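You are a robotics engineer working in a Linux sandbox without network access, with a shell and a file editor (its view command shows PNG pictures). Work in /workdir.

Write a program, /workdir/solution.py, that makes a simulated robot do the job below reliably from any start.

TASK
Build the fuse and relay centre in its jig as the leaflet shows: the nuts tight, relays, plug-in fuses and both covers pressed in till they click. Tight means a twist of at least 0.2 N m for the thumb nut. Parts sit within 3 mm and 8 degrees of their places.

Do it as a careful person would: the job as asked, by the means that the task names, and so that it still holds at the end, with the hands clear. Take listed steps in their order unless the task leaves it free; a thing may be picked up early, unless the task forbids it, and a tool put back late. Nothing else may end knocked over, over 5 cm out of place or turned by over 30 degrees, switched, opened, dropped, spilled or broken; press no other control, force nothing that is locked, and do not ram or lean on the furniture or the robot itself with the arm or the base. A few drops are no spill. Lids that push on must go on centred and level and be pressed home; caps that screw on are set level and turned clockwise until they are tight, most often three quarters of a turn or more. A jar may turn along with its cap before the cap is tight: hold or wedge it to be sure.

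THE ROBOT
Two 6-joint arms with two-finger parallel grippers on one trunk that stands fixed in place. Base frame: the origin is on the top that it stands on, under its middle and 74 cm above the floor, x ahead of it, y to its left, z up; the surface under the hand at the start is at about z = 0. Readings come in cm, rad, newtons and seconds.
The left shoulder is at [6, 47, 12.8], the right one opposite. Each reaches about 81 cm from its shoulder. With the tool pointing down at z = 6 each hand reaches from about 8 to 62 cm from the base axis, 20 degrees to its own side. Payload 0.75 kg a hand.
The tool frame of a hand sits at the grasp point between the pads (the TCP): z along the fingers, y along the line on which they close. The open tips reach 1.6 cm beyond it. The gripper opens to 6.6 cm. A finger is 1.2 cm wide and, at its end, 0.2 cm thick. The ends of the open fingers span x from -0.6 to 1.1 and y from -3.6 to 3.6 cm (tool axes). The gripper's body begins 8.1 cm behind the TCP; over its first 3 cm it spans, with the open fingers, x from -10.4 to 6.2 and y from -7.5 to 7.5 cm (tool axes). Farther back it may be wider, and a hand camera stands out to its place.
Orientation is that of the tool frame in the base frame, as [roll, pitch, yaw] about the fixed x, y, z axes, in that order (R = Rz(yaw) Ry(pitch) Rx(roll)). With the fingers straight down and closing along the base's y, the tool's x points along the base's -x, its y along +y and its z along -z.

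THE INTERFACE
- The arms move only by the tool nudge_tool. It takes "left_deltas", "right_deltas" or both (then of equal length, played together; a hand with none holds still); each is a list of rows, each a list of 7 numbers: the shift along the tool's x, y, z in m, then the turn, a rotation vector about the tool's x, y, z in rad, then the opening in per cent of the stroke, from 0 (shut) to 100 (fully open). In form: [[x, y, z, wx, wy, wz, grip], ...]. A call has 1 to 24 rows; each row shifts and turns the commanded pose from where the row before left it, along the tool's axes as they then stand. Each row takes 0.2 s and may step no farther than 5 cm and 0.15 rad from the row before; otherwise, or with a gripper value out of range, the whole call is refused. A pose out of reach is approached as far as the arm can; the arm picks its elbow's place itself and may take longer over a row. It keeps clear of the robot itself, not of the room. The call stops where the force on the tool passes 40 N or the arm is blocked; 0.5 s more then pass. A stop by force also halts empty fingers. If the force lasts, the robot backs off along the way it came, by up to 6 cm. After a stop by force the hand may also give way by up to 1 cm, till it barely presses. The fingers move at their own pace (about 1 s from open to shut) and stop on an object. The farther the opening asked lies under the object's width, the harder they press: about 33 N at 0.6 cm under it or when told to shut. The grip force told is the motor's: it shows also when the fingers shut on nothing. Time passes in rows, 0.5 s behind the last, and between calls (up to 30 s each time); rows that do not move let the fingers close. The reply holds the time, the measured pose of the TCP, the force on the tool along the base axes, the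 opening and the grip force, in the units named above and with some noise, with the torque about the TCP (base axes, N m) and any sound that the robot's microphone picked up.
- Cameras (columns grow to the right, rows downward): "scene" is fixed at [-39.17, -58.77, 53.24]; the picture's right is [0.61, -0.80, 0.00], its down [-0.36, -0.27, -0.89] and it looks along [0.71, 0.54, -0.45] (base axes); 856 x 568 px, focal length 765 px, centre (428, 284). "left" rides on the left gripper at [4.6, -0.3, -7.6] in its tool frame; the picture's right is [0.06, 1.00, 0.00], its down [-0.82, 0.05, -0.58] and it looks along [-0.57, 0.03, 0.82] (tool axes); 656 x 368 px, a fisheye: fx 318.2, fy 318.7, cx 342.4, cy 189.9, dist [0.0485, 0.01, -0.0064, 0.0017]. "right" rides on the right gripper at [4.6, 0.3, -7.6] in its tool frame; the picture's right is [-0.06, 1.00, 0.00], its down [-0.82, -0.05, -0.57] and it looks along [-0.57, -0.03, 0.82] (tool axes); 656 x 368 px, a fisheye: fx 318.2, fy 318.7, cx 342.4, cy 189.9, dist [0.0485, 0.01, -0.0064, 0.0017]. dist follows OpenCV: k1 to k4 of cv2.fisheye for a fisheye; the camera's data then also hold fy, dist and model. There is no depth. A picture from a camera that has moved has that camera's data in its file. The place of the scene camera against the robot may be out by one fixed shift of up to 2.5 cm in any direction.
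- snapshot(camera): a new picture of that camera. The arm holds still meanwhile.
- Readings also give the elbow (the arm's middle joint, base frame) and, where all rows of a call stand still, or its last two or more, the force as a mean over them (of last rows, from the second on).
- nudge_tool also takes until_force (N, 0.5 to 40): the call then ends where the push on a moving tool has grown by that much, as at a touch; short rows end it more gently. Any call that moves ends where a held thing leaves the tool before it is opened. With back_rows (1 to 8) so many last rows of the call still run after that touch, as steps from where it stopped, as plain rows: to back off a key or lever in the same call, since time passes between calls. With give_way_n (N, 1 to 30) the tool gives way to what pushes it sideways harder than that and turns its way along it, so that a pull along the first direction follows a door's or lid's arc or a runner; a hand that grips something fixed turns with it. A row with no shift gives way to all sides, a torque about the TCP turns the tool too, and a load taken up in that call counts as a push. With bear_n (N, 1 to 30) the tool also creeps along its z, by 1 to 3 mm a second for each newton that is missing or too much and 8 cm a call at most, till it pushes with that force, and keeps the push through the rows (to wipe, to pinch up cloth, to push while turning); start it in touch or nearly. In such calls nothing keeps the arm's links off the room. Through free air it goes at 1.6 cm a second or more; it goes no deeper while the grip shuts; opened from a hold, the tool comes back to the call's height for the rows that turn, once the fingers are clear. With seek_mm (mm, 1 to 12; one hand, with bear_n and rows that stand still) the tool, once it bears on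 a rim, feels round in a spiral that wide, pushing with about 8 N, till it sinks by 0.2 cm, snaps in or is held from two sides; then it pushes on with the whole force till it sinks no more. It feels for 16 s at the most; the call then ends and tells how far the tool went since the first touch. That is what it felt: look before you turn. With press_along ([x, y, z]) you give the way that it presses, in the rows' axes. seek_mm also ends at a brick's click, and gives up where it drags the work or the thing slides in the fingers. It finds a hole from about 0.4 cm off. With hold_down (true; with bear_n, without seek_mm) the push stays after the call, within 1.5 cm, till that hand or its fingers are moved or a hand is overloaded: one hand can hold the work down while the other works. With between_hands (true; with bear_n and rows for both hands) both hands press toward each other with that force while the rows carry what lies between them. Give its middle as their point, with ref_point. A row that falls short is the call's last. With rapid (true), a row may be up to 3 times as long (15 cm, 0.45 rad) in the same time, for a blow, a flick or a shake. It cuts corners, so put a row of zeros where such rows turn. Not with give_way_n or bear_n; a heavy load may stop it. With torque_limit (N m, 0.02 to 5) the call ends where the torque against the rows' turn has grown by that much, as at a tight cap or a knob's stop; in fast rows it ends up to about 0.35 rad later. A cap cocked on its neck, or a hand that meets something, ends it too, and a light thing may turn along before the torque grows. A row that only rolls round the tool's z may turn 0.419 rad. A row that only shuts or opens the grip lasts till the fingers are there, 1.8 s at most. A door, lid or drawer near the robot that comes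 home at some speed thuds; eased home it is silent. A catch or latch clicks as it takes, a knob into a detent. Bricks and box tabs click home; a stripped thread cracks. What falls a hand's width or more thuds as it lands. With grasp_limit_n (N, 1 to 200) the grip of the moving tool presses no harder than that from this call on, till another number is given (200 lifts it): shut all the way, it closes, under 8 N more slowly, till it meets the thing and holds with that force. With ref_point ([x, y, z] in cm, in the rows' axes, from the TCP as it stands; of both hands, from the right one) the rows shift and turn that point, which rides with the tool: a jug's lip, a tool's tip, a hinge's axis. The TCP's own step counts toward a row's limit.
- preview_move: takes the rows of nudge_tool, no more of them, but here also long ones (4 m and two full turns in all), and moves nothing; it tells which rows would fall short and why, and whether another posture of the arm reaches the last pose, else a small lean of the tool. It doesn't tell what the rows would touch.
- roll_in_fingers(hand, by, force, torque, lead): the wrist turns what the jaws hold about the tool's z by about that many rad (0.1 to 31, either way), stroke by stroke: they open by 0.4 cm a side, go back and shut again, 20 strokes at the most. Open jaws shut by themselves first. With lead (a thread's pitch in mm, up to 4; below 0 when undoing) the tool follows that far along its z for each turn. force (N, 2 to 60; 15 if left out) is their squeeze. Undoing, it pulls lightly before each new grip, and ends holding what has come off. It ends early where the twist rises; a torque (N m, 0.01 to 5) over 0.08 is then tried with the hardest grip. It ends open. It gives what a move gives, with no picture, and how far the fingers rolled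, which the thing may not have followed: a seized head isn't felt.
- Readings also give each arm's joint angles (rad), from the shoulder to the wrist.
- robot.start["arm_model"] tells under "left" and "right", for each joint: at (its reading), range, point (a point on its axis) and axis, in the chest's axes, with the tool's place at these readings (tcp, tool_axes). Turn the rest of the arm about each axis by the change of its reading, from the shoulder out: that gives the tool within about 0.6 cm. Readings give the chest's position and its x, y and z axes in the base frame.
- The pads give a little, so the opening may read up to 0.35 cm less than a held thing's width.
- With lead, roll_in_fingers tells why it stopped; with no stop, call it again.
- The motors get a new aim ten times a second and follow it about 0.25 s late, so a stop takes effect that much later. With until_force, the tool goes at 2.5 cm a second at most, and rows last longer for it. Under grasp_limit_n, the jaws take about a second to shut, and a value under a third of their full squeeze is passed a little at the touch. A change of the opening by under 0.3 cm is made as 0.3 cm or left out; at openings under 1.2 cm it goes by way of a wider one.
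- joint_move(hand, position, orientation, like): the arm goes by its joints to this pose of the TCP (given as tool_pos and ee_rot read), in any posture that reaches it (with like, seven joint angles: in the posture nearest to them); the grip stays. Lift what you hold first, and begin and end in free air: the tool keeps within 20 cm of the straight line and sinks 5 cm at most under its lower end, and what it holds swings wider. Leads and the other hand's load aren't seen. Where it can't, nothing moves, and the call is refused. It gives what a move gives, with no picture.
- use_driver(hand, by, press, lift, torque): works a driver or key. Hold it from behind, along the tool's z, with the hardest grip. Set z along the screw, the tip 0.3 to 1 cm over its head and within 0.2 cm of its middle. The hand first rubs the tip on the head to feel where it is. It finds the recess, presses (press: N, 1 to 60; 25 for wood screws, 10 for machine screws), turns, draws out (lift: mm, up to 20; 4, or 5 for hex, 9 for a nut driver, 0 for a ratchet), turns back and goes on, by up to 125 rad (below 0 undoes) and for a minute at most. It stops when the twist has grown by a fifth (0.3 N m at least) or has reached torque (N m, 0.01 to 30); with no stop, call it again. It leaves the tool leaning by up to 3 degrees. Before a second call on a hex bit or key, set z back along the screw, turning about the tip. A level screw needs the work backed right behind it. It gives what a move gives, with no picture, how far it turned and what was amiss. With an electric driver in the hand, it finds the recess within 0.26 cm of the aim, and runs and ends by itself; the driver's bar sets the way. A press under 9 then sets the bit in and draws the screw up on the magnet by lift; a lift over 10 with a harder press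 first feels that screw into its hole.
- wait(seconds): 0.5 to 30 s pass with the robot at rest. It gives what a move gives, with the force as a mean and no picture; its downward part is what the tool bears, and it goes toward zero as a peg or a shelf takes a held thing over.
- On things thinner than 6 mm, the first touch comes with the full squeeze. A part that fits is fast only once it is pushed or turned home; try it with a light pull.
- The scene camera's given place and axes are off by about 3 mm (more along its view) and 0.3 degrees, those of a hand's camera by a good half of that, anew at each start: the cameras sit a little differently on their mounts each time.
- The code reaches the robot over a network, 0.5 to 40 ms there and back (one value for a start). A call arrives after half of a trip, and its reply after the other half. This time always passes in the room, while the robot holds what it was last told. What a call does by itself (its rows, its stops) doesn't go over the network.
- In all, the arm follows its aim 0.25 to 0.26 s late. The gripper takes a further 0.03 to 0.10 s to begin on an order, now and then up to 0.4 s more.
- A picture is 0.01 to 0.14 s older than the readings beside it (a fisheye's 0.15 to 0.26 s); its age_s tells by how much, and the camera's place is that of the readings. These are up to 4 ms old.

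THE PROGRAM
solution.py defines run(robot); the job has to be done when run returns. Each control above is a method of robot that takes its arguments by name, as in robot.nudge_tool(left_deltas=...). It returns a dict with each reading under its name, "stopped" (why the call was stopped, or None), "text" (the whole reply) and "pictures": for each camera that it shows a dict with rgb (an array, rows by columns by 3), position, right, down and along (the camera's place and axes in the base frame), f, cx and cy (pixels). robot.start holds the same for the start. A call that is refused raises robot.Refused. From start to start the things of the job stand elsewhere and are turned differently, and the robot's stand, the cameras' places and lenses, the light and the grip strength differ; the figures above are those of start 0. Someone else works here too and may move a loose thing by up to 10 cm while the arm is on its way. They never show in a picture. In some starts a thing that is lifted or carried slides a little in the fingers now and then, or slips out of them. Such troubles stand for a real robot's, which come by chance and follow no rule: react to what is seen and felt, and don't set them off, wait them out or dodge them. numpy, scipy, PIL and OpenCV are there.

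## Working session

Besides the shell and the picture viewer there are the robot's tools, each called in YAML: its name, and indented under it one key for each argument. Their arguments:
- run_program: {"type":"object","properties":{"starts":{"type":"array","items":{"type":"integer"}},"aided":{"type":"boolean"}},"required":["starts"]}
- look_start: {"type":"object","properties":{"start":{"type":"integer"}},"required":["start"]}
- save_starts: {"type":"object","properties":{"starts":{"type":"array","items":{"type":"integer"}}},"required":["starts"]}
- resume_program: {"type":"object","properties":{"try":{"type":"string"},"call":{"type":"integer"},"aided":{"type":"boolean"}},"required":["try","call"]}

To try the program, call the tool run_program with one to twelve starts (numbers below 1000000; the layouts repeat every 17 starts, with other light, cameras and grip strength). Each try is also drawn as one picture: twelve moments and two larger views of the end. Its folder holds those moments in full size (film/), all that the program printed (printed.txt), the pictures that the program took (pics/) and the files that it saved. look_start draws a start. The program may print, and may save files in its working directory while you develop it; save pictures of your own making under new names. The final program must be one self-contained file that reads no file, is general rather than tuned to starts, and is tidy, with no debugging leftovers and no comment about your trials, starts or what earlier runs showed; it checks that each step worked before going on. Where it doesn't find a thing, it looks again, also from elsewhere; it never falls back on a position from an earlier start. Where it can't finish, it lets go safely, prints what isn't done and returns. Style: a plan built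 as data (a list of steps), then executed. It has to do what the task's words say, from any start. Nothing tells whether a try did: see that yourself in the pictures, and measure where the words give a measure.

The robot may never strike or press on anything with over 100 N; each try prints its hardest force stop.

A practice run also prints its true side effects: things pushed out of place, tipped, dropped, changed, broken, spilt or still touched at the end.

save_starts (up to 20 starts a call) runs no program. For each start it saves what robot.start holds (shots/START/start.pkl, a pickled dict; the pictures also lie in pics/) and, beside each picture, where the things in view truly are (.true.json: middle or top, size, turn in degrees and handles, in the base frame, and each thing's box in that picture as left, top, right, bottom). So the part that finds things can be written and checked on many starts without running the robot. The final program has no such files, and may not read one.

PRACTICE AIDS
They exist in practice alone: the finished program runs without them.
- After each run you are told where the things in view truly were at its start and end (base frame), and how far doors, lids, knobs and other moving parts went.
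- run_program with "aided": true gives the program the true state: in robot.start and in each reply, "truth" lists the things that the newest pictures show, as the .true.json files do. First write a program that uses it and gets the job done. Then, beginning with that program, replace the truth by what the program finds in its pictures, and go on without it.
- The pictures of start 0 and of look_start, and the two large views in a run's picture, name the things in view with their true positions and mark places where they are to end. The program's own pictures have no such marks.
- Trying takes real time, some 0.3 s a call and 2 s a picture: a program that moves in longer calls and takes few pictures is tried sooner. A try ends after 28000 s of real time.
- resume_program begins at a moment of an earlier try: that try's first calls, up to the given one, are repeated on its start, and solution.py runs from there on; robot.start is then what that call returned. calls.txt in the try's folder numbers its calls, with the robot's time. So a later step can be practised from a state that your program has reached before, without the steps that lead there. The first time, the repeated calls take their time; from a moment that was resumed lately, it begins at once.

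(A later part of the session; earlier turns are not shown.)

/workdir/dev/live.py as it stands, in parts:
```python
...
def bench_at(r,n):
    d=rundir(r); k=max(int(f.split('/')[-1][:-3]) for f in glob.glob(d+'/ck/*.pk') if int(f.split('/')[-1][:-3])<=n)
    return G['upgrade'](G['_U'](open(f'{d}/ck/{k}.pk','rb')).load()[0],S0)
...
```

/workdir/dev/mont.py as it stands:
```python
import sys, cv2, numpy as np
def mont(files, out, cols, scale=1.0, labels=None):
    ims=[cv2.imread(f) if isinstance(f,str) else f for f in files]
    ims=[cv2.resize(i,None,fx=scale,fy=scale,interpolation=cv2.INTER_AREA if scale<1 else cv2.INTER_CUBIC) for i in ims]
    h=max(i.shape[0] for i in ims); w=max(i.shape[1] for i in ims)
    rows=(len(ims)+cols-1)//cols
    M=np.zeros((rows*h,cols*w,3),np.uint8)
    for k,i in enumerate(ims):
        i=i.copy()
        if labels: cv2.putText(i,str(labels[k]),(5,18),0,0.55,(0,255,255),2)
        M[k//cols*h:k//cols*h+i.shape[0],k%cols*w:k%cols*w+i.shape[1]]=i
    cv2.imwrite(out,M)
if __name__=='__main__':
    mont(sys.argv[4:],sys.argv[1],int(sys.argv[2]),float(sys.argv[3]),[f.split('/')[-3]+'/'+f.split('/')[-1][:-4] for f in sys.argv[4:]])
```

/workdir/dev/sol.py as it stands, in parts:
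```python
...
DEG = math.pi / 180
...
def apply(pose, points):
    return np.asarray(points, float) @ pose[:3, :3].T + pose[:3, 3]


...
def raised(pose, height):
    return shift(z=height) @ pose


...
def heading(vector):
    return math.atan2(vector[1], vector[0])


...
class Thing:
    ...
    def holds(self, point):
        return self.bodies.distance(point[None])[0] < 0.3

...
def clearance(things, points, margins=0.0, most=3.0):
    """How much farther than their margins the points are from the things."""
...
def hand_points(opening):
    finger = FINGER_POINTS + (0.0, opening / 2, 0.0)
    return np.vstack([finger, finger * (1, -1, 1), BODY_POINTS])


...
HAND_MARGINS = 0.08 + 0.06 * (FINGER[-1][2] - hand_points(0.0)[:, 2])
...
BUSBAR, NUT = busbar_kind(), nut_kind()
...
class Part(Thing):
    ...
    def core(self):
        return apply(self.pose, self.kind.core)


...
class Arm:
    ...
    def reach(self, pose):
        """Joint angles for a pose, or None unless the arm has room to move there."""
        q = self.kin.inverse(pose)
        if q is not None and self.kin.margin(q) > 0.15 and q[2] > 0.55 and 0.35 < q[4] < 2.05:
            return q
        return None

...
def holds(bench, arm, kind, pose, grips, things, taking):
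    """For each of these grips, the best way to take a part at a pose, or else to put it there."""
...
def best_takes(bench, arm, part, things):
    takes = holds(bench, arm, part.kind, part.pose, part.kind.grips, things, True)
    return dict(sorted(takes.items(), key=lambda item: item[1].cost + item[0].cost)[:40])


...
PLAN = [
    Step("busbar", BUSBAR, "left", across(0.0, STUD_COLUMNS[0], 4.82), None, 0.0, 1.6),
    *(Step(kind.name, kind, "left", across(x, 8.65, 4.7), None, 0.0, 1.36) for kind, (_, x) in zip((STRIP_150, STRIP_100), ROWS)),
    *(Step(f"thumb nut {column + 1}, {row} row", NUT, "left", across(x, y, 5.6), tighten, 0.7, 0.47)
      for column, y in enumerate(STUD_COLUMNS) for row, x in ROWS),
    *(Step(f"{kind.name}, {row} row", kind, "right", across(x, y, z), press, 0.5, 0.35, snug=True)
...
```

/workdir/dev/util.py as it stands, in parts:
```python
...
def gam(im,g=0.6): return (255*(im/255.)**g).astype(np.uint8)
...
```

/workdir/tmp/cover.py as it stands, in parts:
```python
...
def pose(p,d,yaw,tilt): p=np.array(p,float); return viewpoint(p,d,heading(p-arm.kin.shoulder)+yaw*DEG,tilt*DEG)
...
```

```bash
cd /workdir; cat src/50_arm.py; cat exp/inject.py exp/dev.py exp/rec.py exp/fix.py
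```

```text
# ---------------------------------------------------------------- moving an arm

FULL_OPENING = 6.6
# How much torque a joint gives for each radian that it is kept from its aim, in N cm.
JOINT_STIFFNESS = 34000.0
# Turning a joint back through its slack costs more accuracy than it gains, unless it is off by more than this.
LEAST_REVERSAL = np.array([1.0, 2.5, 2.0, 2.0, 2.0, 3.0]) / 1000
# The robot keeps each hand out of a dome round its arm's base: its radius, and the height from which it narrows.
KEEP_OUT, DOME_FOOT = 12.8, 4.4


class Trouble(Exception):
    """A step did not work; the bench is looked over and the step is tried again."""


class Stopped(Trouble):
    """The robot ended a move early."""


class Arm:
    """One arm with its camera.

    The joints sag and stick, so each is aimed past its goal by its slack, and they read wrong by
    offsets that calibrate() finds. All poses that go in or come out are true ones.
    """

    def __init__(self, robot, hand, sounds):
        self.robot, self.hand, self.sounds = robot, hand, sounds
        self.side = 1 if hand == "left" else -1
        self.read_kin = Kinematics(robot.start["arm_model"][hand], np.array(robot.start["chest position"]))
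        self.kin = copy.copy(self.read_kin)
        self.offsets = np.zeros(6)
        self.read(robot.start)
        self.read_mount = inv(self.kin.forward(self.q)) @ View(robot.start["pictures"][hand]).read_pose
        self.mount = self.finger_mount = self.read_mount
        self.grip = FULL_OPENING
        self.lose_aim()
        self.held = self.hold = self.in_hand = self.as_taken = None

    def read(self, reply):
        """Takes over a reply; the joint readings are coarse, so they are made to agree with the tool's position."""
        rough = self.kin.from_reading(reply[self.hand + "_joint angles"])
        gap = reply[self.hand + "_tool_pos"] - self.read_kin.forward(rough)[:3, 3]
        self.q = rough + np.linalg.lstsq(self.read_kin.jacobian(rough)[:3], gap, rcond=0.03)[0]
        self.opening = reply[self.hand + "_grip_width"]
        self.force = np.array(reply[self.hand + "_ft_force"])
        self.torque = np.array(reply[self.hand + "_ft_torque"])
        self.sounds += [line for line in reply.get("text", "").splitlines() if line.startswith("heard")]
        self.reply = reply

    @property
    def joints(self):
        return self.q + self.offsets

    @property
    def tool(self):
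        return self.kin.forward(self.joints)

    def reach(self, pose):
        """Joint angles for a pose, or None unless the arm has room to move there."""
        q = self.kin.inverse(pose)
        if q is not None and self.kin.margin(q) > 0.15 and q[2] > 0.55 and 0.35 < q[4] < 2.05:
            return q
        return None

    def off_base(self, q, opening):
        """How far the hand is outside the dome round the base."""
        if q[2] < 1.9:
            return math.inf
        x, y, z = (apply(self.kin.forward(q - self.offsets), hand_points(opening)) - (*self.kin.shoulder[:2], DOME_FOOT)).T
        return float(np.sqrt(x * x + y * y + np.maximum(z, 0.0) ** 2).min()) - KEEP_OUT

    @staticmethod
    def effort(q):
        """How awkward a posture is: the arm stretched, the wrist straight or folded, the forearm rolled."""
        return 3 * max(0.0, 0.9 - q[2]) + max(0.0, 0.7 - q[4]) + 2 * max(0.0, q[4] - 1.85) + 0.15 * abs(q[3]) + 0.05 * abs(q[5])

    def slack(self, q):
        """How far each joint sags from its aim, and how far to either side of that it sticks."""
        frames = self.kin.frames(q)
        reach = math.hypot(*(frames[4][:2, 3] - self.kin.shoulder[:2]))
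        sag = np.array([0.0, 0.65 * reach - 6.0, 5.0, 0.0, 0.0, 0.0])
        stick = np.array([2.0, 0.22 * reach + 8.5, 9.0, 4.5, 6.5, 4.0])
        return sag / 1000 + self.bias, stick / 1000

    def nudge(self, steps, **options):
        """Plays steps of the tool, each a shift and a turn in its own axes."""
        percent = float(np.clip(self.grip / FULL_OPENING * 100, 0, 100))
        rows = [[*(np.array(step[:3]) / 100).tolist(), *map(float, step[3:]), percent] for step in steps]
        for first in range(0, len(rows), 24):
            self.read(self.robot.nudge_tool(**{self.hand + "_deltas": rows[first:first + 24]}, **options))
            if self.reply["stopped"] or "out of reach" in self.reply["text"]:
                self.lose_aim()
                raise Stopped(self.reply["stopped"] or "the arm fell short")

    def drive(self, aims, rests=0, **options):
        """Takes the motors' aims through a list of joint angles."""
        steps, pending = [], list(aims)[::-1]
        while pending:
            step = to_twist(inv(self.kin.forward(self.aim)) @ self.kin.forward(pending[-1]))
            count = math.ceil(max(norm(step[:3]) / 4.5, norm(step[3:]) / 0.145))
            if count > 1:
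                pending += list(np.linspace(pending[-1], self.aim, count + 1)[1:-1])
            else:
                steps.append(step)
                self.aim = pending.pop()
        self.nudge(steps + [np.zeros(6)] * rests, **options)

    def follow(self, path, free=True, **options):
        """Takes the joints through a list of angles. In free air, what they end off by is learnt for the next move."""
        start = here = self.joints
        aims, driven = [self.aim], np.zeros(6, bool)
        for goal in path:
            moving = np.abs(goal - here) > np.where((goal - here) * self.sides < 0, LEAST_REVERSAL, 6e-4)
            self.sides, driven = np.where(moving, np.sign(goal - here), self.sides), driven | moving
            sag, stick = self.slack(goal - self.offsets)
            aims.append(np.where(driven, goal - self.offsets - sag + self.sides * stick, aims[-1]))
            here = np.where(moving, goal, here)
        self.drive(aims[1:], **options)
        if free:
            moved = (self.joints - start) * np.sign(here - start) > 0.003
            self.bias += np.where(moved, 0.7, 0.4 * driven) * np.clip(self.joints - path[-1], -0.02, 0.02)

    def lose_aim(self):
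        """Guesses the aim after a call in which the robot chose it."""
        self.bias, self.sides = np.zeros(6), np.zeros(6)
        self.aim, self.aim_known = self.q - self.slack(self.q)[0], False

    def aim_anew(self):
        """Gives the arm a known aim again, where it stands."""
        self.lose_aim()
        pose = self.read_kin.forward(self.aim)
        self.read(self.robot.joint_move(hand=self.hand, position=pose[:3, 3].tolist(), like=self.kin.to_reading(self.aim),
                                        orientation=Rotation.from_matrix(pose[:3, :3]).as_euler("xyz").tolist()))
        self.aim_known = True

    def move(self, goal, step=3.0, **options):
        """Moves the tool straight to a pose."""
        path, origin = [self.joints], self.tool
        gap = to_twist(inv(origin) @ goal)
        count = int(max(norm(gap[:3]) / step, norm(gap[3:]) / 0.12)) + 1
        for share in np.arange(1, count + 1) / count:
            q = self.kin.inverse(origin @ from_twist(gap * share), path[-1])
            if q is None or self.kin.margin(q) < 0.02 or np.abs(q - path[-1]).max() > 0.6:
                raise Trouble("the arm cannot go straight there")
            path.append(q)
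        self.follow(path[1:], **options)

    def lower(self, goal, heights, free=True):
        """Comes down toward a pose step by step, so that each joint keeps to one side of its slack."""
        for height in heights:
            self.move(raised(goal, height), 1.5, free=free)
            if free and self.miss(goal)[2] < -height - (0.5 if self.force[2] > 6 else 0.9):
                self.bias = np.zeros(6)
                raise Trouble("something is in the way")

    def rise(self, height):
        """Goes straight up or down, or by the shoulder alone where the arm is too far stretched for that."""
        if not self.aim_known:
            self.aim_anew()
        q = self.kin.inverse(raised(self.tool, height), self.joints)
        if q is None or q[2] < 0.4 or self.kin.margin(q) < 0.03 or abs(q[4]) < 0.2:
            self.follow([self.joints + (0, height / self.kin.jacobian(self.joints)[2, 1], 0, 0, 0, 0)], free=False)
        else:
            self.move(raised(self.tool, height), 1.5, free=False)

    def hang(self, position):
        """Aims the joints at the middle of their slack for this place of the tool, so that it goes along with a thing."""
        q = self.kin.inverse(make_pose(self.tool, position), self.joints) - self.offsets
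        self.drive([np.append((q - self.slack(q)[0])[:5], self.aim[5])])

    def roll(self, angle, **options):
        count = int(abs(angle) / 0.4) + 1
        self.aim = self.aim + (0, 0, 0, 0, 0, angle)
        self.nudge([(0, 0, 0, 0, 0, angle / count)] * count, **options)

    def bear_down(self, touching, force):
        """Pushes down with about this force, by aiming the shoulder and the elbow on from where they were at the touch."""
        levers = -self.kin.jacobian(self.joints)[2] * (0, 1, 0.6, 0, 0, 0)
        self.drive([touching + levers * force / JOINT_STIFFNESS], rests=1)

    def feel_for_hole(self, force, radius):
        down = (self.tool[:3, :3].T @ -UP).tolist()
        with contextlib.suppress(Stopped):
            self.nudge([np.zeros(6)] * 12, bear_n=force, seek_mm=10 * radius, press_along=down)
        self.aim_anew()

    def swing(self, start, goal):
        """Joint angles along the way on which all joints turn evenly."""
        coarse = [self.kin.forward(q) for q in np.linspace(start, goal, 9)]
        gaps = [to_twist(inv(a) @ b) for a, b in zip(coarse, coarse[1:])]
        count = int(8 * max(max(norm(gap[:3]) / 4.0, norm(gap[3:]) / 0.135) for gap in gaps)) + 1
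        return list(np.linspace(start, goal, count + 1)[1:])

    def miss(self, goal, point=TIP):
        """How far a point of the tool still has to go."""
        return apply(goal, point) - apply(self.tool, point)

        self.grip = opening
        self.nudge([np.zeros(6)])

    def look(self):
        self.read(self.robot.wait(seconds=0.5))
        view = View(self.robot.snapshot(camera=self.hand)["pictures"][self.hand])
        view.q, view.opening = self.q, self.opening
        self.place(view)
        return view

    def place(self, view):
        """Gives a view its true pose and blanks out the fingers."""
        view.tool = self.kin.forward(view.q + self.offsets)
        view.pose = view.tool @ self.mount
        seen_tool = view.pose @ inv(self.finger_mount)
        fingers = [solid.moved(seen_tool) for solid in finger_solids(view.opening, 0.1)]
        view.free = view.in_lens & (1 - view.cover(fingers))


def viewpoint(point, distance, yaw, tilt):
    """The tool's pose that has a point in the camera's clear view, beyond the fingertips."""
    pose = tool_down((0, 0, 0), yaw, tilt)
    pose[:3, 3] = np.asarray(point) - apply(pose, np.array([4.6, 0.0, -7.6]) + distance * unit([-0.36, 0.0, 0.93]))
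    return pose
LIMIT=2900
_S=int('0'+re.sub(r'\D','',os.getcwd().split('start')[-1])); _rng=np.random.default_rng(_S)
_pools=[PLAN[0:3],PLAN[3:7],PLAN[7:11],PLAN[11:17],PLAN[17:19]]
_todo={p[_rng.integers(len(p))].name for p in _pools}
_seat=seat
def seat(bench,step,put):
    if step.name in _todo:
        _todo.remove(step.name); arm=put.arm
        off=np.array([_rng.uniform(-4,4),_rng.uniform(0,5)*arm.side,0])*(1.6 if step.kind in COVERS else 1)
        bench.travel(arm,shift(*off)@raised(put.tool,step.entry+4.5)); arm.grip=FULL_OPENING
        with contextlib.suppress(Trouble): arm.nudge([np.zeros(6)])
        arm.read(bench.robot.wait(seconds=1.5)); arm.hold=arm.hold._replace(grip=Grip(None,9,0,False)); arm.look()
        log('INJECT',step.name,arm.tool[:3,3].round(1)); raise Trouble('injected')
    return _seat(bench,step,put)
_locate=locate; _nf=Counter()
def locate(bench,arm,kind):
    if _nf[kind]: raise Trouble('gave up')
    try: return _locate(bench,arm,kind)
    except Trouble as t:
        if 'not found' in str(t): _nf[kind]+=1
        raise
_carry=carry_out
def carry_out(bench,step):
    try: return _carry(bench,step)
    except Trouble as t:
        log('FAILED',t); _nf.clear()
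        with contextlib.suppress(Trouble): recover(bench)
import re, io, glob, json
np.set_printoptions(precision=3,suppress=True,linewidth=200)
_R=[None]; SKIP=[]
def log(*a):
    r=_R[0]; line=' '.join(str(x) for x in a); r.txt.write('%4d %s\n'%(r.n,line)); r.txt.flush()
    if 'TROUBLE' in line: r.nt=r.__dict__.get('nt',0)+1
def _names():
    G=globals(); N={}
    for n,v in G.items():
        if isinstance(v,(Kind,Shape)) or isinstance(v,type) and v.__module__==__name__: N[id(v)]=('g',n)
        if isinstance(v,Kind):
            N[id(v.shape)]=('s',n)
            for i,g in enumerate(v.grips): N[id(g)]=('grip',n,i)
    return N
class _P(pickle.Pickler):
    def persistent_id(s,o): return ('robot',) if isinstance(o,Rec) else ('hold',) if isinstance(o,Hold) else s.N.get(id(o))
class _U(pickle.Unpickler):
    def persistent_load(s,k):
        G=globals()
        return _R[0] if k[0]=='robot' else None if k[0]=='hold' else G[k[1]] if k[0]=='g' else G[k[1]].shape if k[0]=='s' else G[k[1]].grips[k[2]]
def _key(rep): return '%.1f_%.2f_%.2f_%.2f'%(rep['time'],rep['left_tool_pos'][0],rep['right_tool_pos'][1],rep['right_tool_pos'][0])
def checkpoint(bench,done,step):
    r=bench.robot; rep=r.wait(seconds=0.5)
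    for a in bench.arms.values(): a.read(rep); a.reply=None
    os.makedirs('ck',exist_ok=True)
    with open(f'ck/{r.n}.pk','wb') as f:
        p=_P(f); p.N=_names(); p.dump((bench,done,r.n))
    open('/workdir/data/ck_index.txt','a').write(f'{_key(rep)} {os.path.abspath(f"ck/{r.n}.pk")}\n')
    log('CKPT',step.name if step else 'end','t=%.0f cpu=%.0f real=%.0f'%(rep['time'],time.process_time(),time.time()-r.t0))
def resumed(r):
    if r.start['time']<1: return Bench(r),{}
    idx=[l.split() for l in open('/workdir/data/ck_index.txt')]; k=np.array([float(x) for x in _key(r.start).split('_')])
    path=min(idx[::-1],key=lambda e: np.abs((np.array([float(x) for x in e[0].split('_')])-k)*[.1,1,1,1]).sum())[1]
    path=globals().get('CK',path)
    bench,done,r.n=_U(open(path,'rb')).load(); log('resumed',path)
    class S0: start=pickle.load(open('/workdir/shots/0/start.pkl','rb'))
    upgrade(bench,S0)
    for a in bench.arms.values():
        a.read(r.start)
        if 'CK' in globals(): a.lose_aim()
    return bench,done
def upgrade(bench,r):
    fresh=Bench(r)
    for h,a in bench.arms.items(): a.__dict__={**vars(fresh.arms[h]),**vars(a)}
    bench.sounds=[]
    for a in bench.arms.values(): a.sounds=bench.sounds
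    for p in bench.parts: p.__dict__={**vars(Part(p.kind,p.pose)),**vars(p)}
    bench.__dict__={**vars(fresh),**vars(bench)}
    return bench
def skipped(step): return any(re.search(s,step.name) for s in SKIP)
_run=run
def run(robot):
    _R[0]=r=Rec(robot,True); r.txt=open('log.txt','w')
    try: _run(r)
    finally: print('END troubles',r.__dict__.get('nt',0),'t=%.0f calls=%d cpu=%.0f real=%.0f'%(r.last['time'],r.n,time.process_time(),time.time()-r.t0))
import pickle, time, os, sys
class Rec:
    """dev wrapper: logs each call and reply (pictures as jpg/png refs)"""
    def __init__(s, robot, keep=False):
        s.r=robot; s.Refused=robot.Refused; s.start=s.start0=s.last=robot.start; s.n=0; s.keep=keep
        s.f=open('log.pkl','wb'); s.dump('start',{},robot.start,0); s.t0=time.time()
    def dump(s,name,kw,rep,dt):
        rep=dict(rep); pics={}
        for c,p in rep.get('pictures',{}).items():
            p=dict(p); rgb=p.pop('rgb')
            if s.keep or name=='start':
                os.makedirs('im',exist_ok=True)
                p['file']=f'im/{s.n:04d}_{c}.png'; cv2.imwrite(p['file'],rgb[:,:,::-1],[cv2.IMWRITE_PNG_COMPRESSION,1])
            pics[c]=p
        rep['pictures']=pics
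        pickle.dump((s.n,name,kw,rep,dt),s.f); s.f.flush()
    def note(s,what,**kw):
        pickle.dump((s.n,'note:'+what,kw,{},0),s.f); s.f.flush()
    def __getattr__(s,name):
        def call(**kw):
            t=time.time()
            if s.n>globals().get('LIMIT',10**9): raise SystemExit('limit')
            try: rep=getattr(s.r,name)(**kw)
            except s.Refused as e:
                s.n+=1; s.dump(name,kw,{'refused':str(e)},time.time()-t); raise
            s.n+=1; s.last=rep if 'time' in rep else s.last; s.dump(name,kw,rep,time.time()-t)
            return rep
        return call
LIMIT=3200
```

```bash
cd /workdir; ls runs | tail -12; for r in runs/044_*; do echo "== $r $(ls $r | tr '\n' ' ')"; grep -E "INJECT|FAILED|STOPPED" $r/log.txt | cut -c1-110 | head -12; done; cat dev/show.py; cat dev/tr.py; cat dev/live.py
```

```text
043_start30
043_start32
043_start33
043_start34
044_start1005
044_start1006
044_start1008
044_start1011
044_start1013
044_start1014
044_start1015
044_start1017
== runs/044_start1005 calls.txt ck film film.png im log.pkl log.txt pics printed.txt solution.py 
 176 INJECT 150 A strip fuse [34.8 15.4 11.5]
 444 INJECT thumb nut 1, far row [38.  14.7 13. ]
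1318 INJECT micro relay, near row [28.8 -5.9 10.4]
1938 INJECT 60 A fuse, near row [ 27.3 -15.4  10.3]
2093 INJECT socket cover [27.2 -7.5 13.6]
2336 FAILED socket cover: gave up
== runs/044_start1006 calls.txt ck film film.png im log.pkl log.txt pics printed.txt solution.py 
 175 INJECT 150 A strip fuse [30.9 15.6 11.7]
 396 INJECT thumb nut 1, near row [26.6 16.5 13.1]
 730 INJECT power relay, far row [31.3 -1.1 10. ]
1277 INJECT 20 A fuse, near row [ 27.5 -12.3  10.3]
1628 INJECT socket cover [33.9 -2.8 13.7]
1871 FAILED socket cover: gave up
== runs/044_start1008 calls.txt ck film film.png im log.pkl log.txt pics printed.txt solution.py 
 181 INJECT 150 A strip fuse [37.6 15.6 12. ]
 346 INJECT thumb nut 1, far row [36.6 15.8 13.2]
 994 INJECT power relay, near row [24.3  0.5  9.7]
1626 INJECT 30 A fuse, far row [ 32.3 -11.8  10. ]
1935 INJECT socket cover [27.  -6.5 13.1]
2177 FAILED socket cover: gave up
== runs/044_start1011 calls.txt ck film film.png im log.pkl log.txt pics printed.txt solution.py 
 134 INJECT busbar [27.5  9.  12.2]
 455 INJECT thumb nut 1, near row [27.7 11.2 13. ]
== runs/044_start1013 calls.txt ck film film.png im log.pkl log.txt pics printed.txt solution.py 
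 134 INJECT busbar [29.8 12.5 12.3]
 654 INJECT thumb nut 2, near row [25.6  6.9 12.7]
 846 INJECT power relay, near row [28.2 -6.7  9.9]
2290 INJECT 20 A fuse, far row [ 33.4 -12.9  10.1]
== runs/044_start1014 calls.txt ck film film.png im log.pkl log.txt pics printed.txt solution.py 
 177 INJECT 150 A strip fuse [37.6  3.6 12. ]
1183 INJECT thumb nut 1, near row [26.4  8.  13. ]
1736 INJECT power relay, near row [ 29.7 -10.9  10.1]
2609 INJECT 20 A fuse, near row [ 28.8 -22.1  10.2]
== runs/044_start1015 calls.txt ck film film.png im log.pkl log.txt pics printed.txt solution.py 
 222 INJECT 150 A strip fuse [29.7 11.7 11.8]
 482 INJECT thumb nut 1, near row [24.8 15.9 12.6]
2817 INJECT power relay, near row [28.9  0.5  9.4]
== runs/044_start1017 calls.txt ck film film.png im log.pkl log.txt pics printed.txt solution.py 
 222 INJECT 100 A strip fuse [29.3 10.8 12.2]
"""python3 dev/show.py RUN cols scale n... : the pictures taken at or just before these calls"""
import sys; sys.path.insert(0,'/workdir/dev')
from util import *
import glob
run=sorted(glob.glob(f'/workdir/runs/{sys.argv[1]}*'))[0]; cols=int(sys.argv[2]); sc=float(sys.argv[3])
al=sorted(glob.glob(f'{run}/im/*.png'))
fs=[[f for f in al if int(os.path.basename(f)[:4])<=int(n)][-1] for n in sys.argv[4:]]
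mont([gam(cv2.imread(f),0.7)[::-1,::-1].copy() for f in fs],'/workdir/tmp/m.png',cols,sc,[os.path.basename(f)[:-4] for f in fs])
"""python3 dev/tr.py RUN n0 n1 [name]: replies with truth near the busier tool"""
import sys,glob,re; sys.path.insert(0,'/workdir/dev')
from util import *
run=sorted(glob.glob(f'/workdir/runs/{sys.argv[1]}*'))[0]; h='right'
for n,name,kw,rep,dt in load(run):
    if 'left_deltas' in kw or kw.get('hand')=='left' or kw.get('camera')=='left': h='left'
    if 'right_deltas' in kw or kw.get('hand')=='right' or kw.get('camera')=='right': h='right'
    if int(sys.argv[2])<=n<=int(sys.argv[3]) and 'left_tool_pos' in rep:
        p=np.array(rep[h+'_tool_pos']); T=[t for t in rep.get('truth') or [] if 'centre' in t and (len(sys.argv)<5 or sys.argv[4] in t['name'])]
        t=min(T,key=lambda t:np.linalg.norm(np.array(t['centre'])-p),default=None)
        snd=' | '.join(l[:110] for l in rep['text'].splitlines() if not re.match(r'(left_|right_|chest|time|left joints|right joints|stops so far)',l))
        print(n,name[:5],len(kw.get(h+'_deltas',[])),p,np.array(rep[h+'_ft_force']),rep[h+'_grip_width'],t and (t['name'][:5],t['centre'],t['yaw'],t['tilt']),snd)
"""helpers: a run's bench at a checkpoint, and its views by call number"""
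import sys,glob,io; sys.path.insert(0,'/workdir/dev')
from util import *
import sol; from sol import *
G=vars(sol); exec(open('/workdir/exp/rec.py').read(),G); G['run']=None; exec(open('/workdir/exp/dev.py').read(),G); G['log']=lambda *a: print(*a)
def rundir(r): return r if r.startswith('/') else sorted(glob.glob(f'/workdir/runs/{r}*'))[0]
class S0: start=pickle.load(open('/workdir/shots/0/start.pkl','rb'))
def bench_at(r,n):
    d=rundir(r); k=max(int(f.split('/')[-1][:-3]) for f in glob.glob(d+'/ck/*.pk') if int(f.split('/')[-1][:-3])<=n)
    return G['upgrade'](G['_U'](open(f'{d}/ck/{k}.pk','rb')).load()[0],S0)
_L={}
def view(r,b,n0):
    d=rundir(r)
    if d not in _L: _L[d]=load(d)
    last=None; out=None
    for n,name,kw,rep,dt in _L[d]:
        if n>n0: break
        if 'left_tool_pos' in rep: last=rep
        if name=='snapshot': out=(n,kw['camera'],rep,last)
    n,h,rep,last=out; a=b.arms[h]
    class Rb:
        def wait(s,seconds): return last
        def snapshot(s,camera): return {'pictures':{h:pic(d,n,h,rep['pictures'][h])}}
    a.robot=Rb(); v=a.look(); v.truth=rep.get('truth'); v.n=n; v.arm=a; return v
def flip(im): return im[::-1,::-1].copy()
```

```bash
cd /workdir; export OMP_NUM_THREADS=1 OPENBLAS_NUM_THREADS=1; python3 - <<'E'
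import sys; sys.path.insert(0,'dev')
from util import *
import subprocess
ims=[];names=[]
import glob,os
for r,ns in (('044_start1005',(2093,)),('044_start1006',(1628,)),('044_start1008',(1935,)),('044_start1011',(455,)),('044_start1017',(222,)),('044_start1013',(2290,))):
    al=sorted(glob.glob(f'runs/{r}/im/*.png'))
    for n in ns:
        f=[f for f in al if int(os.path.basename(f)[:4])<=n][-1]; ims.append(gam(cv2.imread(f),0.7)[::-1,::-1].copy()); names.append(r[9:]+' '+os.path.basename(f)[:-4])
mont(ims,'tmp/m.png',3,0.75,names)
E
awk '$1>=455' runs/044_start1011/log.txt | grep -vE "box 0|in hand|at grip|shut|put down|lies|last look|   way" | cut -c1-130 | head -50
```

```text
 455 INJECT thumb nut 1, near row [27.7 11.2 13. ]
 455   TROUBLE thumb nut 1, near row injected
 463   examine thumb nut 2 [26.37 11.5   1.39] up [-0.98 -0.11  0.14] score 0.61 doubt 0.52 odd 0.68
 463   push thumb nut [5.4 4.5 0. ]
 470   TROUBLE thumb nut 1, near row something is in the way
 478   examine thumb nut 2 [26.35 11.38  2.41] up [-0.99 -0.01  0.15] score 0.37 doubt 0.78 odd 0.70
 490   stock thumb nut [40.7 22.4  4. ] merit 0.67 score 0.55
 496   examine thumb nut 2 [41.48 22.9   2.3 ] up [0.11 0.04 0.99] score 0.79 doubt 0.82 odd 0.05
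 499   examine thumb nut 3 [41.49 22.93  2.35] up [0.03 0.01 1.  ] score 0.78 doubt 0.87 odd 0.04
 503   examine thumb nut 4 [41.49 22.94  2.38] up [ 0.01 -0.01  1.  ] score 0.78 doubt 0.81 odd 0.03
 509   examine thumb nut 2 [41.52 23.03  2.36] up [-0.02 -0.04  1.  ] score 0.83 doubt 0.75 odd 0.00
 512   examine thumb nut 3 [40.74 23.21  4.43] up [-0.72  0.22 -0.65] score 0.06 doubt 0.93 odd 0.00
 516   examine thumb nut 4 [41.51 23.02  2.42] up [0.   0.03 1.  ] score 0.73 doubt 0.51 odd 0.00
 522   examine micro relay 2 [17.73 -2.25  0.77] up [-1.    0.01  0.02] score 0.56 doubt 0.48 odd 0.00
 553   examine thumb nut 2 [41.52 22.95  2.38] up [0.01 0.02 1.  ] score 0.83 doubt 0.81 odd 0.00
 556   examine thumb nut 3 [41.51 22.97  2.37] up [ 0.01 -0.05  1.  ] score 0.79 doubt 0.75 odd 0.00
 562   examine thumb nut 2 [46.48  4.15  1.58] up [ 0.05 -0.02  1.  ] score 0.82 doubt 0.47 odd 0.00
 587   move True left cost 0.12 tilts 1 0 width 2.6 [28.3  9.   7.9]
 610    over its place [-0.07  0.21 -0.69] [ 0.2  0.3 -0.4]
 616    over its place [ 0.04  0.   -0.32] [ 0.1 -0.4  0.3]
 620    entered [0.05 0.07 0.08] [-0.1 -0.8  8. ]
 621    seated [0.05 0.07 0.08] [-0.6 -0.3 10.8]
 626    measure thumb nut 1, near row [ 0.01 -0.05  0.73] angle 1.3 score 0.83 seen 61
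 635    at nut [0.1  0.01 0.06] [-1.1  1.7 -2. ] -0.06
 638    stroke 0 [ 0.16  0.05 -0.02] [-1.6 -0.2 -0.4] 0.06 2.48
 642    stroke 1 [ 0.13  0.04 -0.09] [-1.9  1.   0.2] 0.06 2.47
 646    stroke 2 [ 0.06  0.06 -0.06] [-0.5 -0.2 -1.3] 0.04 2.43
 650    stroke 3 [ 0.07  0.04 -0.07] [-0.4  0.9 -0.4] 0.01 2.47
 654    stroke 4 [ 0.04  0.08 -0.08] [ 0.9 -2.5  0.8] 0.05 2.45
 658    stroke 5 [ 0.06  0.06 -0.06] [ 0.  -1.4 -0.8] 0.07 2.48
 662    stroke 6 [ 0.08  0.06 -0.08] [-1.7  1.2  0.2] 0.04 2.48
 666    stroke 7 [ 0.06  0.05 -0.08] [ 0.7 -2.2  0.2] 0.05 2.47
 670    stop 8 [ 0.15  0.04 -0.09] [-0.7  3.   0.2] [ 0.03  0.05 -0.28] stopped in row 7 (left hand): the torque grew by the amoun
 674    twists [0.   0.3  0.31 0.35 0.42]
 678 CKPT thumb nut 2, far row t=885 cpu=90 real=960
 684   examine thumb nut 2 [41.51 23.02  2.41] up [-0.01  0.04  1.  ] score 0.76 doubt 0.67 odd 0.00
 691   examine 60 A fuse 2 [46.68 -5.66  0.51] up [-1.    0.   -0.01] score 0.75 doubt 0.49 odd 0.00
 723   examine thumb nut 2 [41.55 22.9   2.33] up [0.03 0.01 1.  ] score 0.85 doubt 0.59 odd 0.00
 729   examine stud cover 2 [63.77 32.34  5.34] up [0. 0. 1.] score 0.51 doubt 0.00 odd 0.00
 761   examine thumb nut 2 [41.54 22.94  2.41] up [-0.    0.04  1.  ] score 0.79 doubt 0.59 odd 0.00
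 767   examine stud cover 2 [ 9.67 14.07  5.26] up [-0.01  0.01  1.  ] score 0.51 doubt 0.00 odd 0.04
 798   examine thumb nut 2 [41.53 22.94  2.35] up [-0.    0.03  1.  ] score 0.82 doubt 0.80 odd 0.00
 801   examine thumb nut 3 [41.51 22.94  2.37] up [0.02 0.03 1.  ] score 0.77 doubt 0.78 odd 0.00
 807   examine stud cover 2 [10.04 14.19  5.31] up [0. 0. 1.] score 0.54 doubt 0.00 odd 0.00
 838   examine thumb nut 2 [41.56 22.94  2.35] up [-0.02  0.04  1.  ] score 0.80 doubt 0.68 odd 0.00
 844   examine stud cover 2 [ 9.92 14.04  5.37] up [0.   0.01 1.  ] score 0.58 doubt 0.00 odd 0.00
 875   examine thumb nut 2 [41.56 22.95  2.33] up [-0.   -0.03  1.  ] score 0.84 doubt 0.52 odd 0.00
 881   examine stud cover 2 [10.14 14.14  5.4 ] up [0. 0. 1.] score 0.61 doubt 0.00 odd 0.00
 906   TROUBLE thumb nut 2, far row there is no way to take it
 915   examine thumb nut 2 [41.57 22.96  2.28] up [ 0.02 -0.03  1.  ] score 0.84 doubt 0.77 odd 0.00
```

View /workdir/tmp/m.png

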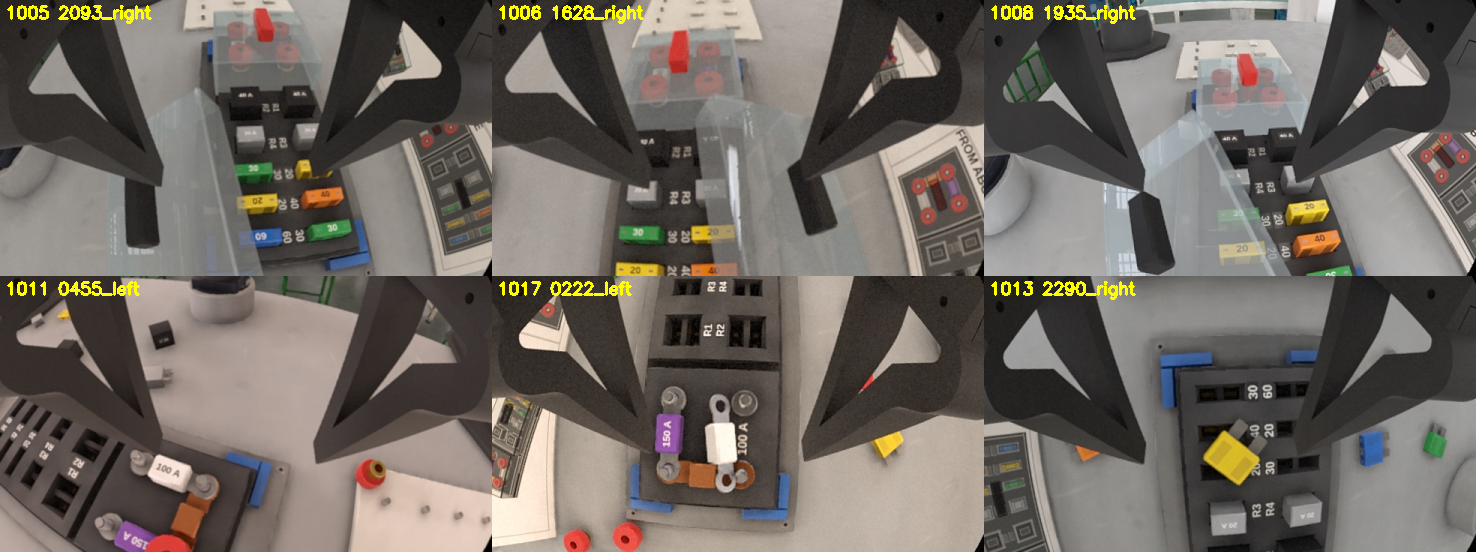

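```bash
cd /workdir; export OMP_NUM_THREADS=1 OPENBLAS_NUM_THREADS=1; cat src/40_things.py; awk '$1>=222' runs/044_start1017/log.txt | grep -vE "box 0|in hand|at grip|shut|put down|lies|last look|   way" | cut -c1-130 | head -24; echo; awk '$1>=2290' runs/044_start1013/log.txt | grep -vE "box 0|in hand|at grip|shut|put down|lies|last look|   way" | cut -c1-130 | head -14
```

```text
# ---------------------------------------------------------------- the hand

def _tapered(low, high, paint="dark", weight=0.0):
    """A solid between two level rectangles, each given as (x range, y range, z)."""
    return Solid(rectangle(*low[:2]), low[2], high[2], paint, weight, rectangle(*high[:2]))


# A finger's cross-sections from its root to its tip: x range, y range outward from the pad, z.
FINGER = [((-2.0, 2.0), (0.62, 2.8), -7.5), ((-2.8, 2.8), (0.62, 2.8), -5.6), ((-2.8, 2.8), (0.62, 2.8), -4.9),
          ((-2.2, 2.2), (0.55, 2.4), -4.2), ((-1.49, 1.56), (0.36, 1.85), -2.3), ((-0.17, 0.82), (-0.01, 0.16), 1.44)]
HAND_BODY = [block((-3.5, 2.3), 15.0, (-10.5, -8.1)), block((2.3, 6.3), 2.4, (-10.5, -7.6)),
             block((-11.5, -3.5), 5.2, (-14.0, -9.8)), block(7.0, 7.0, (-22.0, -10.5))]


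def finger_solids(opening, grow=0.0):
    solids = []
    for side in (1, -1):
        cuts = [((x0 - grow, x1 + grow), (side * (opening / 2 + y0 - grow), side * (opening / 2 + y1 + grow)), z)
                for (x0, x1), (y0, y1), z in FINGER]
        cuts[-1] = (*cuts[-1][:2], cuts[-1][2] + grow)
        solids += [_tapered(a, b, weight=float(b is cuts[-1])) for a, b in zip(cuts, cuts[1:])]
    return solids


FINGER_POINTS = surface_points(finger_solids(0.0)[:len(FINGER) - 1], 0.7)
TIP_CORNERS = np.array([(x, 0.0, FINGER[-1][2]) for x in FINGER[-1][0]])
BODY_POINTS = surface_points(HAND_BODY, 1.8)


def hand_points(opening):
    finger = FINGER_POINTS + (0.0, opening / 2, 0.0)
    return np.vstack([finger, finger * (1, -1, 1), BODY_POINTS])


@functools.lru_cache(100)
def finger_bodies(opening):
    return Bodies(finger_solids(opening))


# The room that each of these points is given: little at the fingertips, more behind them.
HAND_MARGINS = 0.08 + 0.06 * (FINGER[-1][2] - hand_points(0.0)[:, 2])


# ---------------------------------------------------------------- the fuse box

# The box's frame: origin on the table, x toward the far row, y toward the studs.
DECK, LEDGE = 3.7, 2.75
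ROW = 2.6
STUD_COLUMNS = (11.2, 6.1)
WASHER_TOP, STUD_TOP = 4.12, 5.72
POCKET_COLUMNS = (0.24, -3.97, -7.08, -9.68, -12.28)
POCKET_SIZES = ((3.03, 2.83), (2.43, 1.73), (3.14, 1.13), (3.14, 1.13), (3.14, 1.13))


def box_shape():
    solids = [block(10.38, (3.43, 13.74), (LEDGE, DECK)), block(10.38, (-13.74, 2.67), (LEDGE, DECK)),
              block(11.22, 28.44, (0.9, LEDGE), "dark", 0.5), block(15.4, 32.0, (0.0, 0.9), weight=0.0)]
    marks, labels = [], []
    for side in (1, -1):
        for y in STUD_COLUMNS:
            solids += [disc(side * ROW, y, 0.92, (DECK, WASHER_TOP), "bright", 2.0),
                       disc(side * ROW, y, 0.4, (WASHER_TOP, STUD_TOP), "bright")]
        for y, size in zip(POCKET_COLUMNS, POCKET_SIZES):
            marks.append((rectangle(*size) + (side * ROW, y), DECK, "dark", 1))
            labels.append((side * 0.49, y, DECK, 0.31, 0.5))
        labels.append((side * ROW, 8.7, DECK, 0.35, 1.15))
        for end in (1, -1):
            solids += [block((side * 5.83, side * 6.64), (end * 11.5, end * 15.23), (0.9, 2.23), "blue"),
                       block((side * 3.0, side * 5.83), (end * 14.41, end * 15.23), (0.9, 2.23), "blue")]
    return Shape(solids, marks, labels, 0.4)


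BOX = box_shape()


# ---------------------------------------------------------------- what else stands on the table

POLE = Shape([disc(0, 0, 6.0, (0.0, 5.2), weight=0.0), disc(0, 0, 4.8, (5.2, 13.0), weight=0.0), block((-12, 2.5), 5.0, (13.0, 70.0), weight=0.0)])
ARM_BASE = Shape([disc(0, 0, 11.5, (0.0, 1.5), weight=0.0), disc(0, 0, 9.6, (1.5, 17.0), weight=0.0)])


def pocket_tray_shape():
    sizes = [(3.09, 2.88)] * 2 + [(2.5, 1.79)] * 2 + [(3.18, 1.18)] * 6
    marks = [(rectangle(*size) + (5.0 * (i // 3) - 7.5, 5.0 - 5.0 * (i % 3)), 2.36, "dark", 1) for i, size in enumerate(sizes)]
    return Shape([block(21.0, 16.0, (0.0, 2.36), "bright")], marks, step=0.5)


def peg_tray_shape():
    solids = [block(20.9, 18.9, (0.0, 0.75), "bright")]
    solids += [Solid(rectangle(1.55, 2.4) + (x, 5.42), 0.75, 1.5, "bright") for x in (5.65, 0.42)]
    solids += [Solid(rectangle(2.3, 1.1) + (x, y), 0.75, 1.5, "bright") for x in (6.05, 0.0) for y in (-0.83, -6.21)]
    solids += [disc(-7.0, y, 0.32, (0.75, 1.55), "dark") for y in (-6.93, -2.31, 2.31, 6.93)]
    return Shape(solids, step=0.4)


def leaflet_shape():
    board = Solid(rectangle((-9.4, -9.1), 42.15), 0.17, 26.2, "bright", top_outline=rectangle((5.1, 5.4), 42.15))
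    return Shape([block(18.5, 42.15, (0.0, 0.17), "bright"), board], step=0.7)


POCKET_TRAY, PEG_TRAY, LEAFLET = pocket_tray_shape(), peg_tray_shape(), leaflet_shape()
# Until the leaflet has been found, the hands keep out of all the room in which it may stand.
FAR_SIDE = Shape([Solid(rectangle((46, 72), 58), 0, 30, weight=0.0, top_outline=rectangle((61, 72), 58))])
 222 INJECT 100 A strip fuse [29.3 10.8 12.2]
 222   TROUBLE 100 A strip fuse injected
 230   examine 100 A strip fuse 2 [30.02 11.88  4.71] up [ 0.03  0.63 -0.78] score 0.71 doubt 0.54 odd 0.00
 230   move False left cost 22.09 tilts 19 0 width 1.62 [52.3 48.   1.9]
 261   examine 100 A strip fuse 2 [52.09 48.02  1.1 ] up [0.02 0.07 1.  ] score 0.63 doubt 0.91 odd 0.16
 264   examine 100 A strip fuse 3 [52.11 47.95  0.97] up [ 0.01  0.09 -1.  ] score 0.56 doubt 0.93 odd 0.03
 268   examine 100 A strip fuse 4 [52.08 47.92  0.92] up [ 0.    0.07 -1.  ] score 0.61 doubt 0.73 odd 0.00
 268   move False left cost 21.22 tilts 4 0 width 1.62 [52.3 48.   1.7]
 299   examine 100 A strip fuse 2 [51.99 47.83  0.73] up [ 0.02  0.09 -1.  ] score 0.66 doubt 0.83 odd 0.00
 302   examine 100 A strip fuse 3 [52.03 47.81  0.95] up [ 0.01  0.07 -1.  ] score 0.64 doubt 0.73 odd 0.02
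 302   move False left cost 21.22 tilts 4 0 width 1.62 [52.3 48.   1.7]
 333   examine 100 A strip fuse 2 [51.92 47.97  0.75] up [ 0.02  0.08 -1.  ] score 0.65 doubt 0.80 odd 0.00
 336   examine 100 A strip fuse 3 [51.99 47.87  0.95] up [ 0.01  0.07 -1.  ] score 0.65 doubt 0.70 odd 0.02
 336   move False left cost 21.22 tilts 4 0 width 1.62 [52.3 48.   1.7]
 367   examine 100 A strip fuse 2 [52.14 47.91  1.19] up [0.01 0.02 1.  ] score 0.65 doubt 0.93 odd 0.30
 370   examine 100 A strip fuse 3 [52.18 47.84  0.95] up [ 0.01  0.08 -1.  ] score 0.64 doubt 0.77 odd 0.03
 370   move False left cost 21.22 tilts 4 0 width 1.62 [52.3 48.   1.7]
 401   examine 100 A strip fuse 2 [51.98 48.01  0.76] up [ 0.01  0.09 -1.  ] score 0.65 doubt 0.80 odd 0.00
 404   examine 100 A strip fuse 3 [52.06 47.91  1.01] up [ 0.01  0.07 -1.  ] score 0.55 doubt 0.96 odd 0.08
 408   examine 100 A strip fuse 4 [52.05 47.87  0.94] up [-0.    0.07 -1.  ] score 0.64 doubt 0.73 odd 0.02
 408   move False left cost 21.22 tilts 4 0 width 1.62 [52.3 48.   1.7]
 433   TROUBLE 100 A strip fuse there is no way to take it
 441   examine 100 A strip fuse 2 [52.02 47.88  0.75] up [ 0.01  0.1  -1.  ] score 0.66 doubt 0.79 odd 0.00
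 444   examine 100 A strip fuse 3 [52.09 47.86  0.95] up [ 0.01  0.08 -1.  ] score 0.65 doubt 0.72 odd 0.02

2290 INJECT 20 A fuse, far row [ 33.4 -12.9  10.1]
2290   TROUBLE 20 A fuse, far row injected
2299   examine 20 A fuse 2 [ 33.68 -12.66   2.29] up [ 0.32 -0.12 -0.94] score 0.41 doubt 0.18 odd 0.77
2311   stock 20 A fuse [ 32.6 -10.2   4.2] merit 0.86 score 0.82
2317   examine 20 A fuse 2 [ 16.67 -15.44   0.38] up [-1.   -0.   -0.01] score 0.68 doubt 0.53 odd 0.00
2317   move False right cost 20.20 tilts 1 0 width 2.9 [ 53.1 -26.    1.7]
2348   examine 20 A fuse 2 [ 52.61 -26.07   0.52] up [-1.   -0.01 -0.01] score 0.75 doubt 0.31 odd 0.00
2348   move False right cost 20.20 tilts 1 0 width 2.9 [ 53.1 -26.    1.7]
2379   examine 20 A fuse 2 [ 52.66 -25.96   0.53] up [-1.   -0.   -0.02] score 0.77 doubt 0.30 odd 0.00
2379   move False right cost 20.20 tilts 1 0 width 2.9 [ 53.1 -26.    1.7]
2410   examine 20 A fuse 2 [ 52.59 -26.1    0.49] up [-1.   -0.01 -0.01] score 0.75 doubt 0.34 odd 0.00
2410   move False right cost 20.20 tilts 1 0 width 2.9 [ 53.1 -26.    1.7]
2441   examine 20 A fuse 2 [ 52.72 -26.04   0.45] up [-1.   -0.01 -0.01] score 0.74 doubt 0.37 odd 0.00
2441   move False right cost 20.20 tilts 1 0 width 2.9 [ 53.1 -26.    1.7]
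```

```bash
cd /workdir; export OMP_NUM_THREADS=1 OPENBLAS_NUM_THREADS=1; python3 dev/show.py 044_start1011 3 0.75 496 499 503 684 723 761
```

```text
(no output)
```

View /workdir/tmp/m.png

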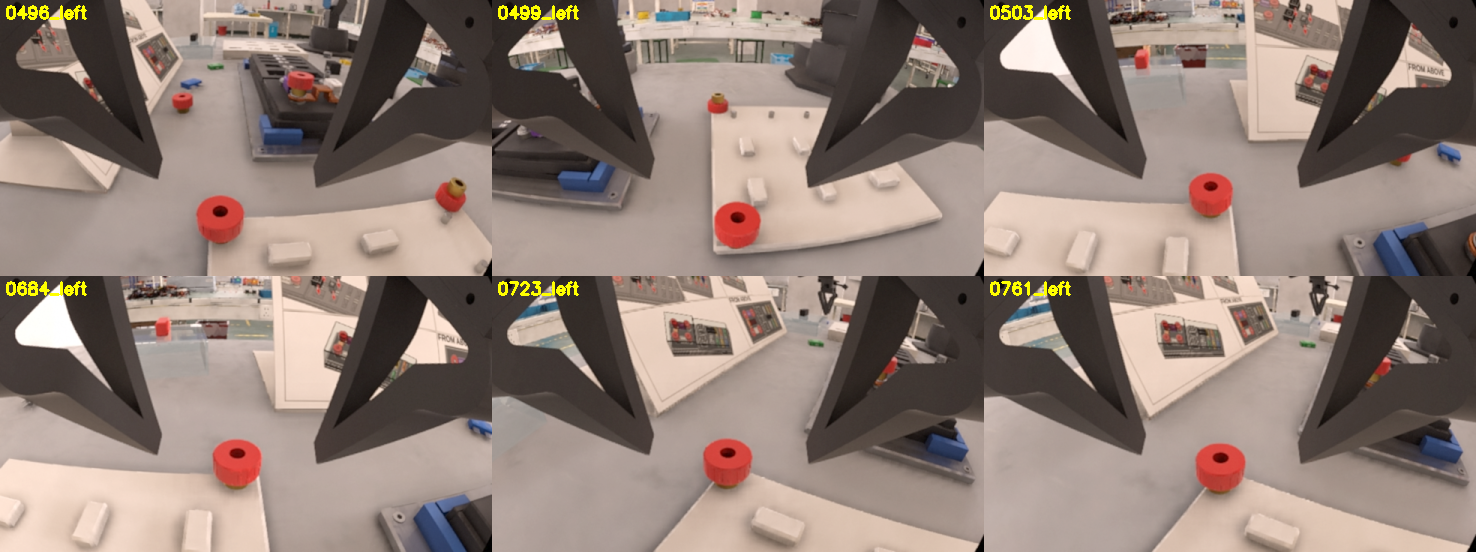

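```bash
cd /workdir; export OMP_NUM_THREADS=1 OPENBLAS_NUM_THREADS=1; python3 dev/build.py exp/rec.py exp/dev.py >/dev/null; cat > tmp/p1.py <<'E'
import sys; sys.path.insert(0,'/workdir/dev')
from live import *
b=bench_at('044_start1011',678)
for p in b.parts: print(p.kind.name,p.core.round(1),p.fitted,p.known)
print([ (t.pose[:2,3].round(1), round(heading(t.pose[:,0])/DEG)) for t in b.fixtures])
step=PLAN[5]; arm=b.arms['left']; goal=raised(b.box.pose@step.place,step.travel)
part=[p for p in b.parts if p.kind is NUT and abs(p.core[0]-41.5)<2][0]
things=b.things(part)
print(len(b.setbacks), goal[:3,3])
f=holds(b,arm,NUT,goal,[g for g in NUT.grips if g.final],things,False); print(len(f))
print(len(best_takes(b,arm,part,things)))
g=[g for g in NUT.grips if g.final][0]
for t in NUT.turns[::2]:
    tool=goal@t@g.pose; q=arm.reach(tool)
    print(q is not None and [(round(clearance([th],apply(tool,hand_points(3.2)),HAND_MARGINS),2), getattr(th,'kind',th).__dict__.get('name','fix')) for th in things if clearance([th],apply(tool,hand_points(3.2)),HAND_MARGINS)<0.1])
E
python3 tmp/p1.py
```

```text
stud cover [63.6 32.3  5.3] False False
socket cover [ 49.7 -34.2   4.4] False False
30 A fuse [ 43.2 -17.    0.6] False False
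thumb nut [28.3  9.   6.1] True False
60 A fuse [46.7 -5.6  0.7] False False
30 A fuse [ 64.3 -30.    0.4] False False
20 A fuse [  8.1 -29.    0.5] False False
40 A fuse [ 25.2 -47.9   0.1] False False
thumb nut [41.5 22.9  2.4] False True
20 A fuse [ 32.5 -47.2   0.4] False False
micro relay [ 11.3 -35.3   1.3] False False
thumb nut [33.5  9.   6.1] True False
150 A strip fuse [33.5  6.5  4.7] True False
power relay [ 17.4 -17.4   1.5] False False
micro relay [52.6 45.9  0.8] False True
power relay [11.  -4.8  1.4] False False
100 A strip fuse [28.3  6.5  4.7] True False
busbar [30.9  9.   4.8] True False
thumb nut [41.5 23.   2.4] False True
[(array([0., 0.]), 0), (array([ 6., 47.]), 0), (array([  6., -47.]), 0), (array([ 31.2, -33.2]), 0), (array([31.6, 30.9]), 1), (array([59.9, -2.1]), 1)]
1 [33.473  3.902  6.3  ]
1
0
[]
False
[]
[]
[]
[]
[]
[]
[]
[]
[]
[]
```

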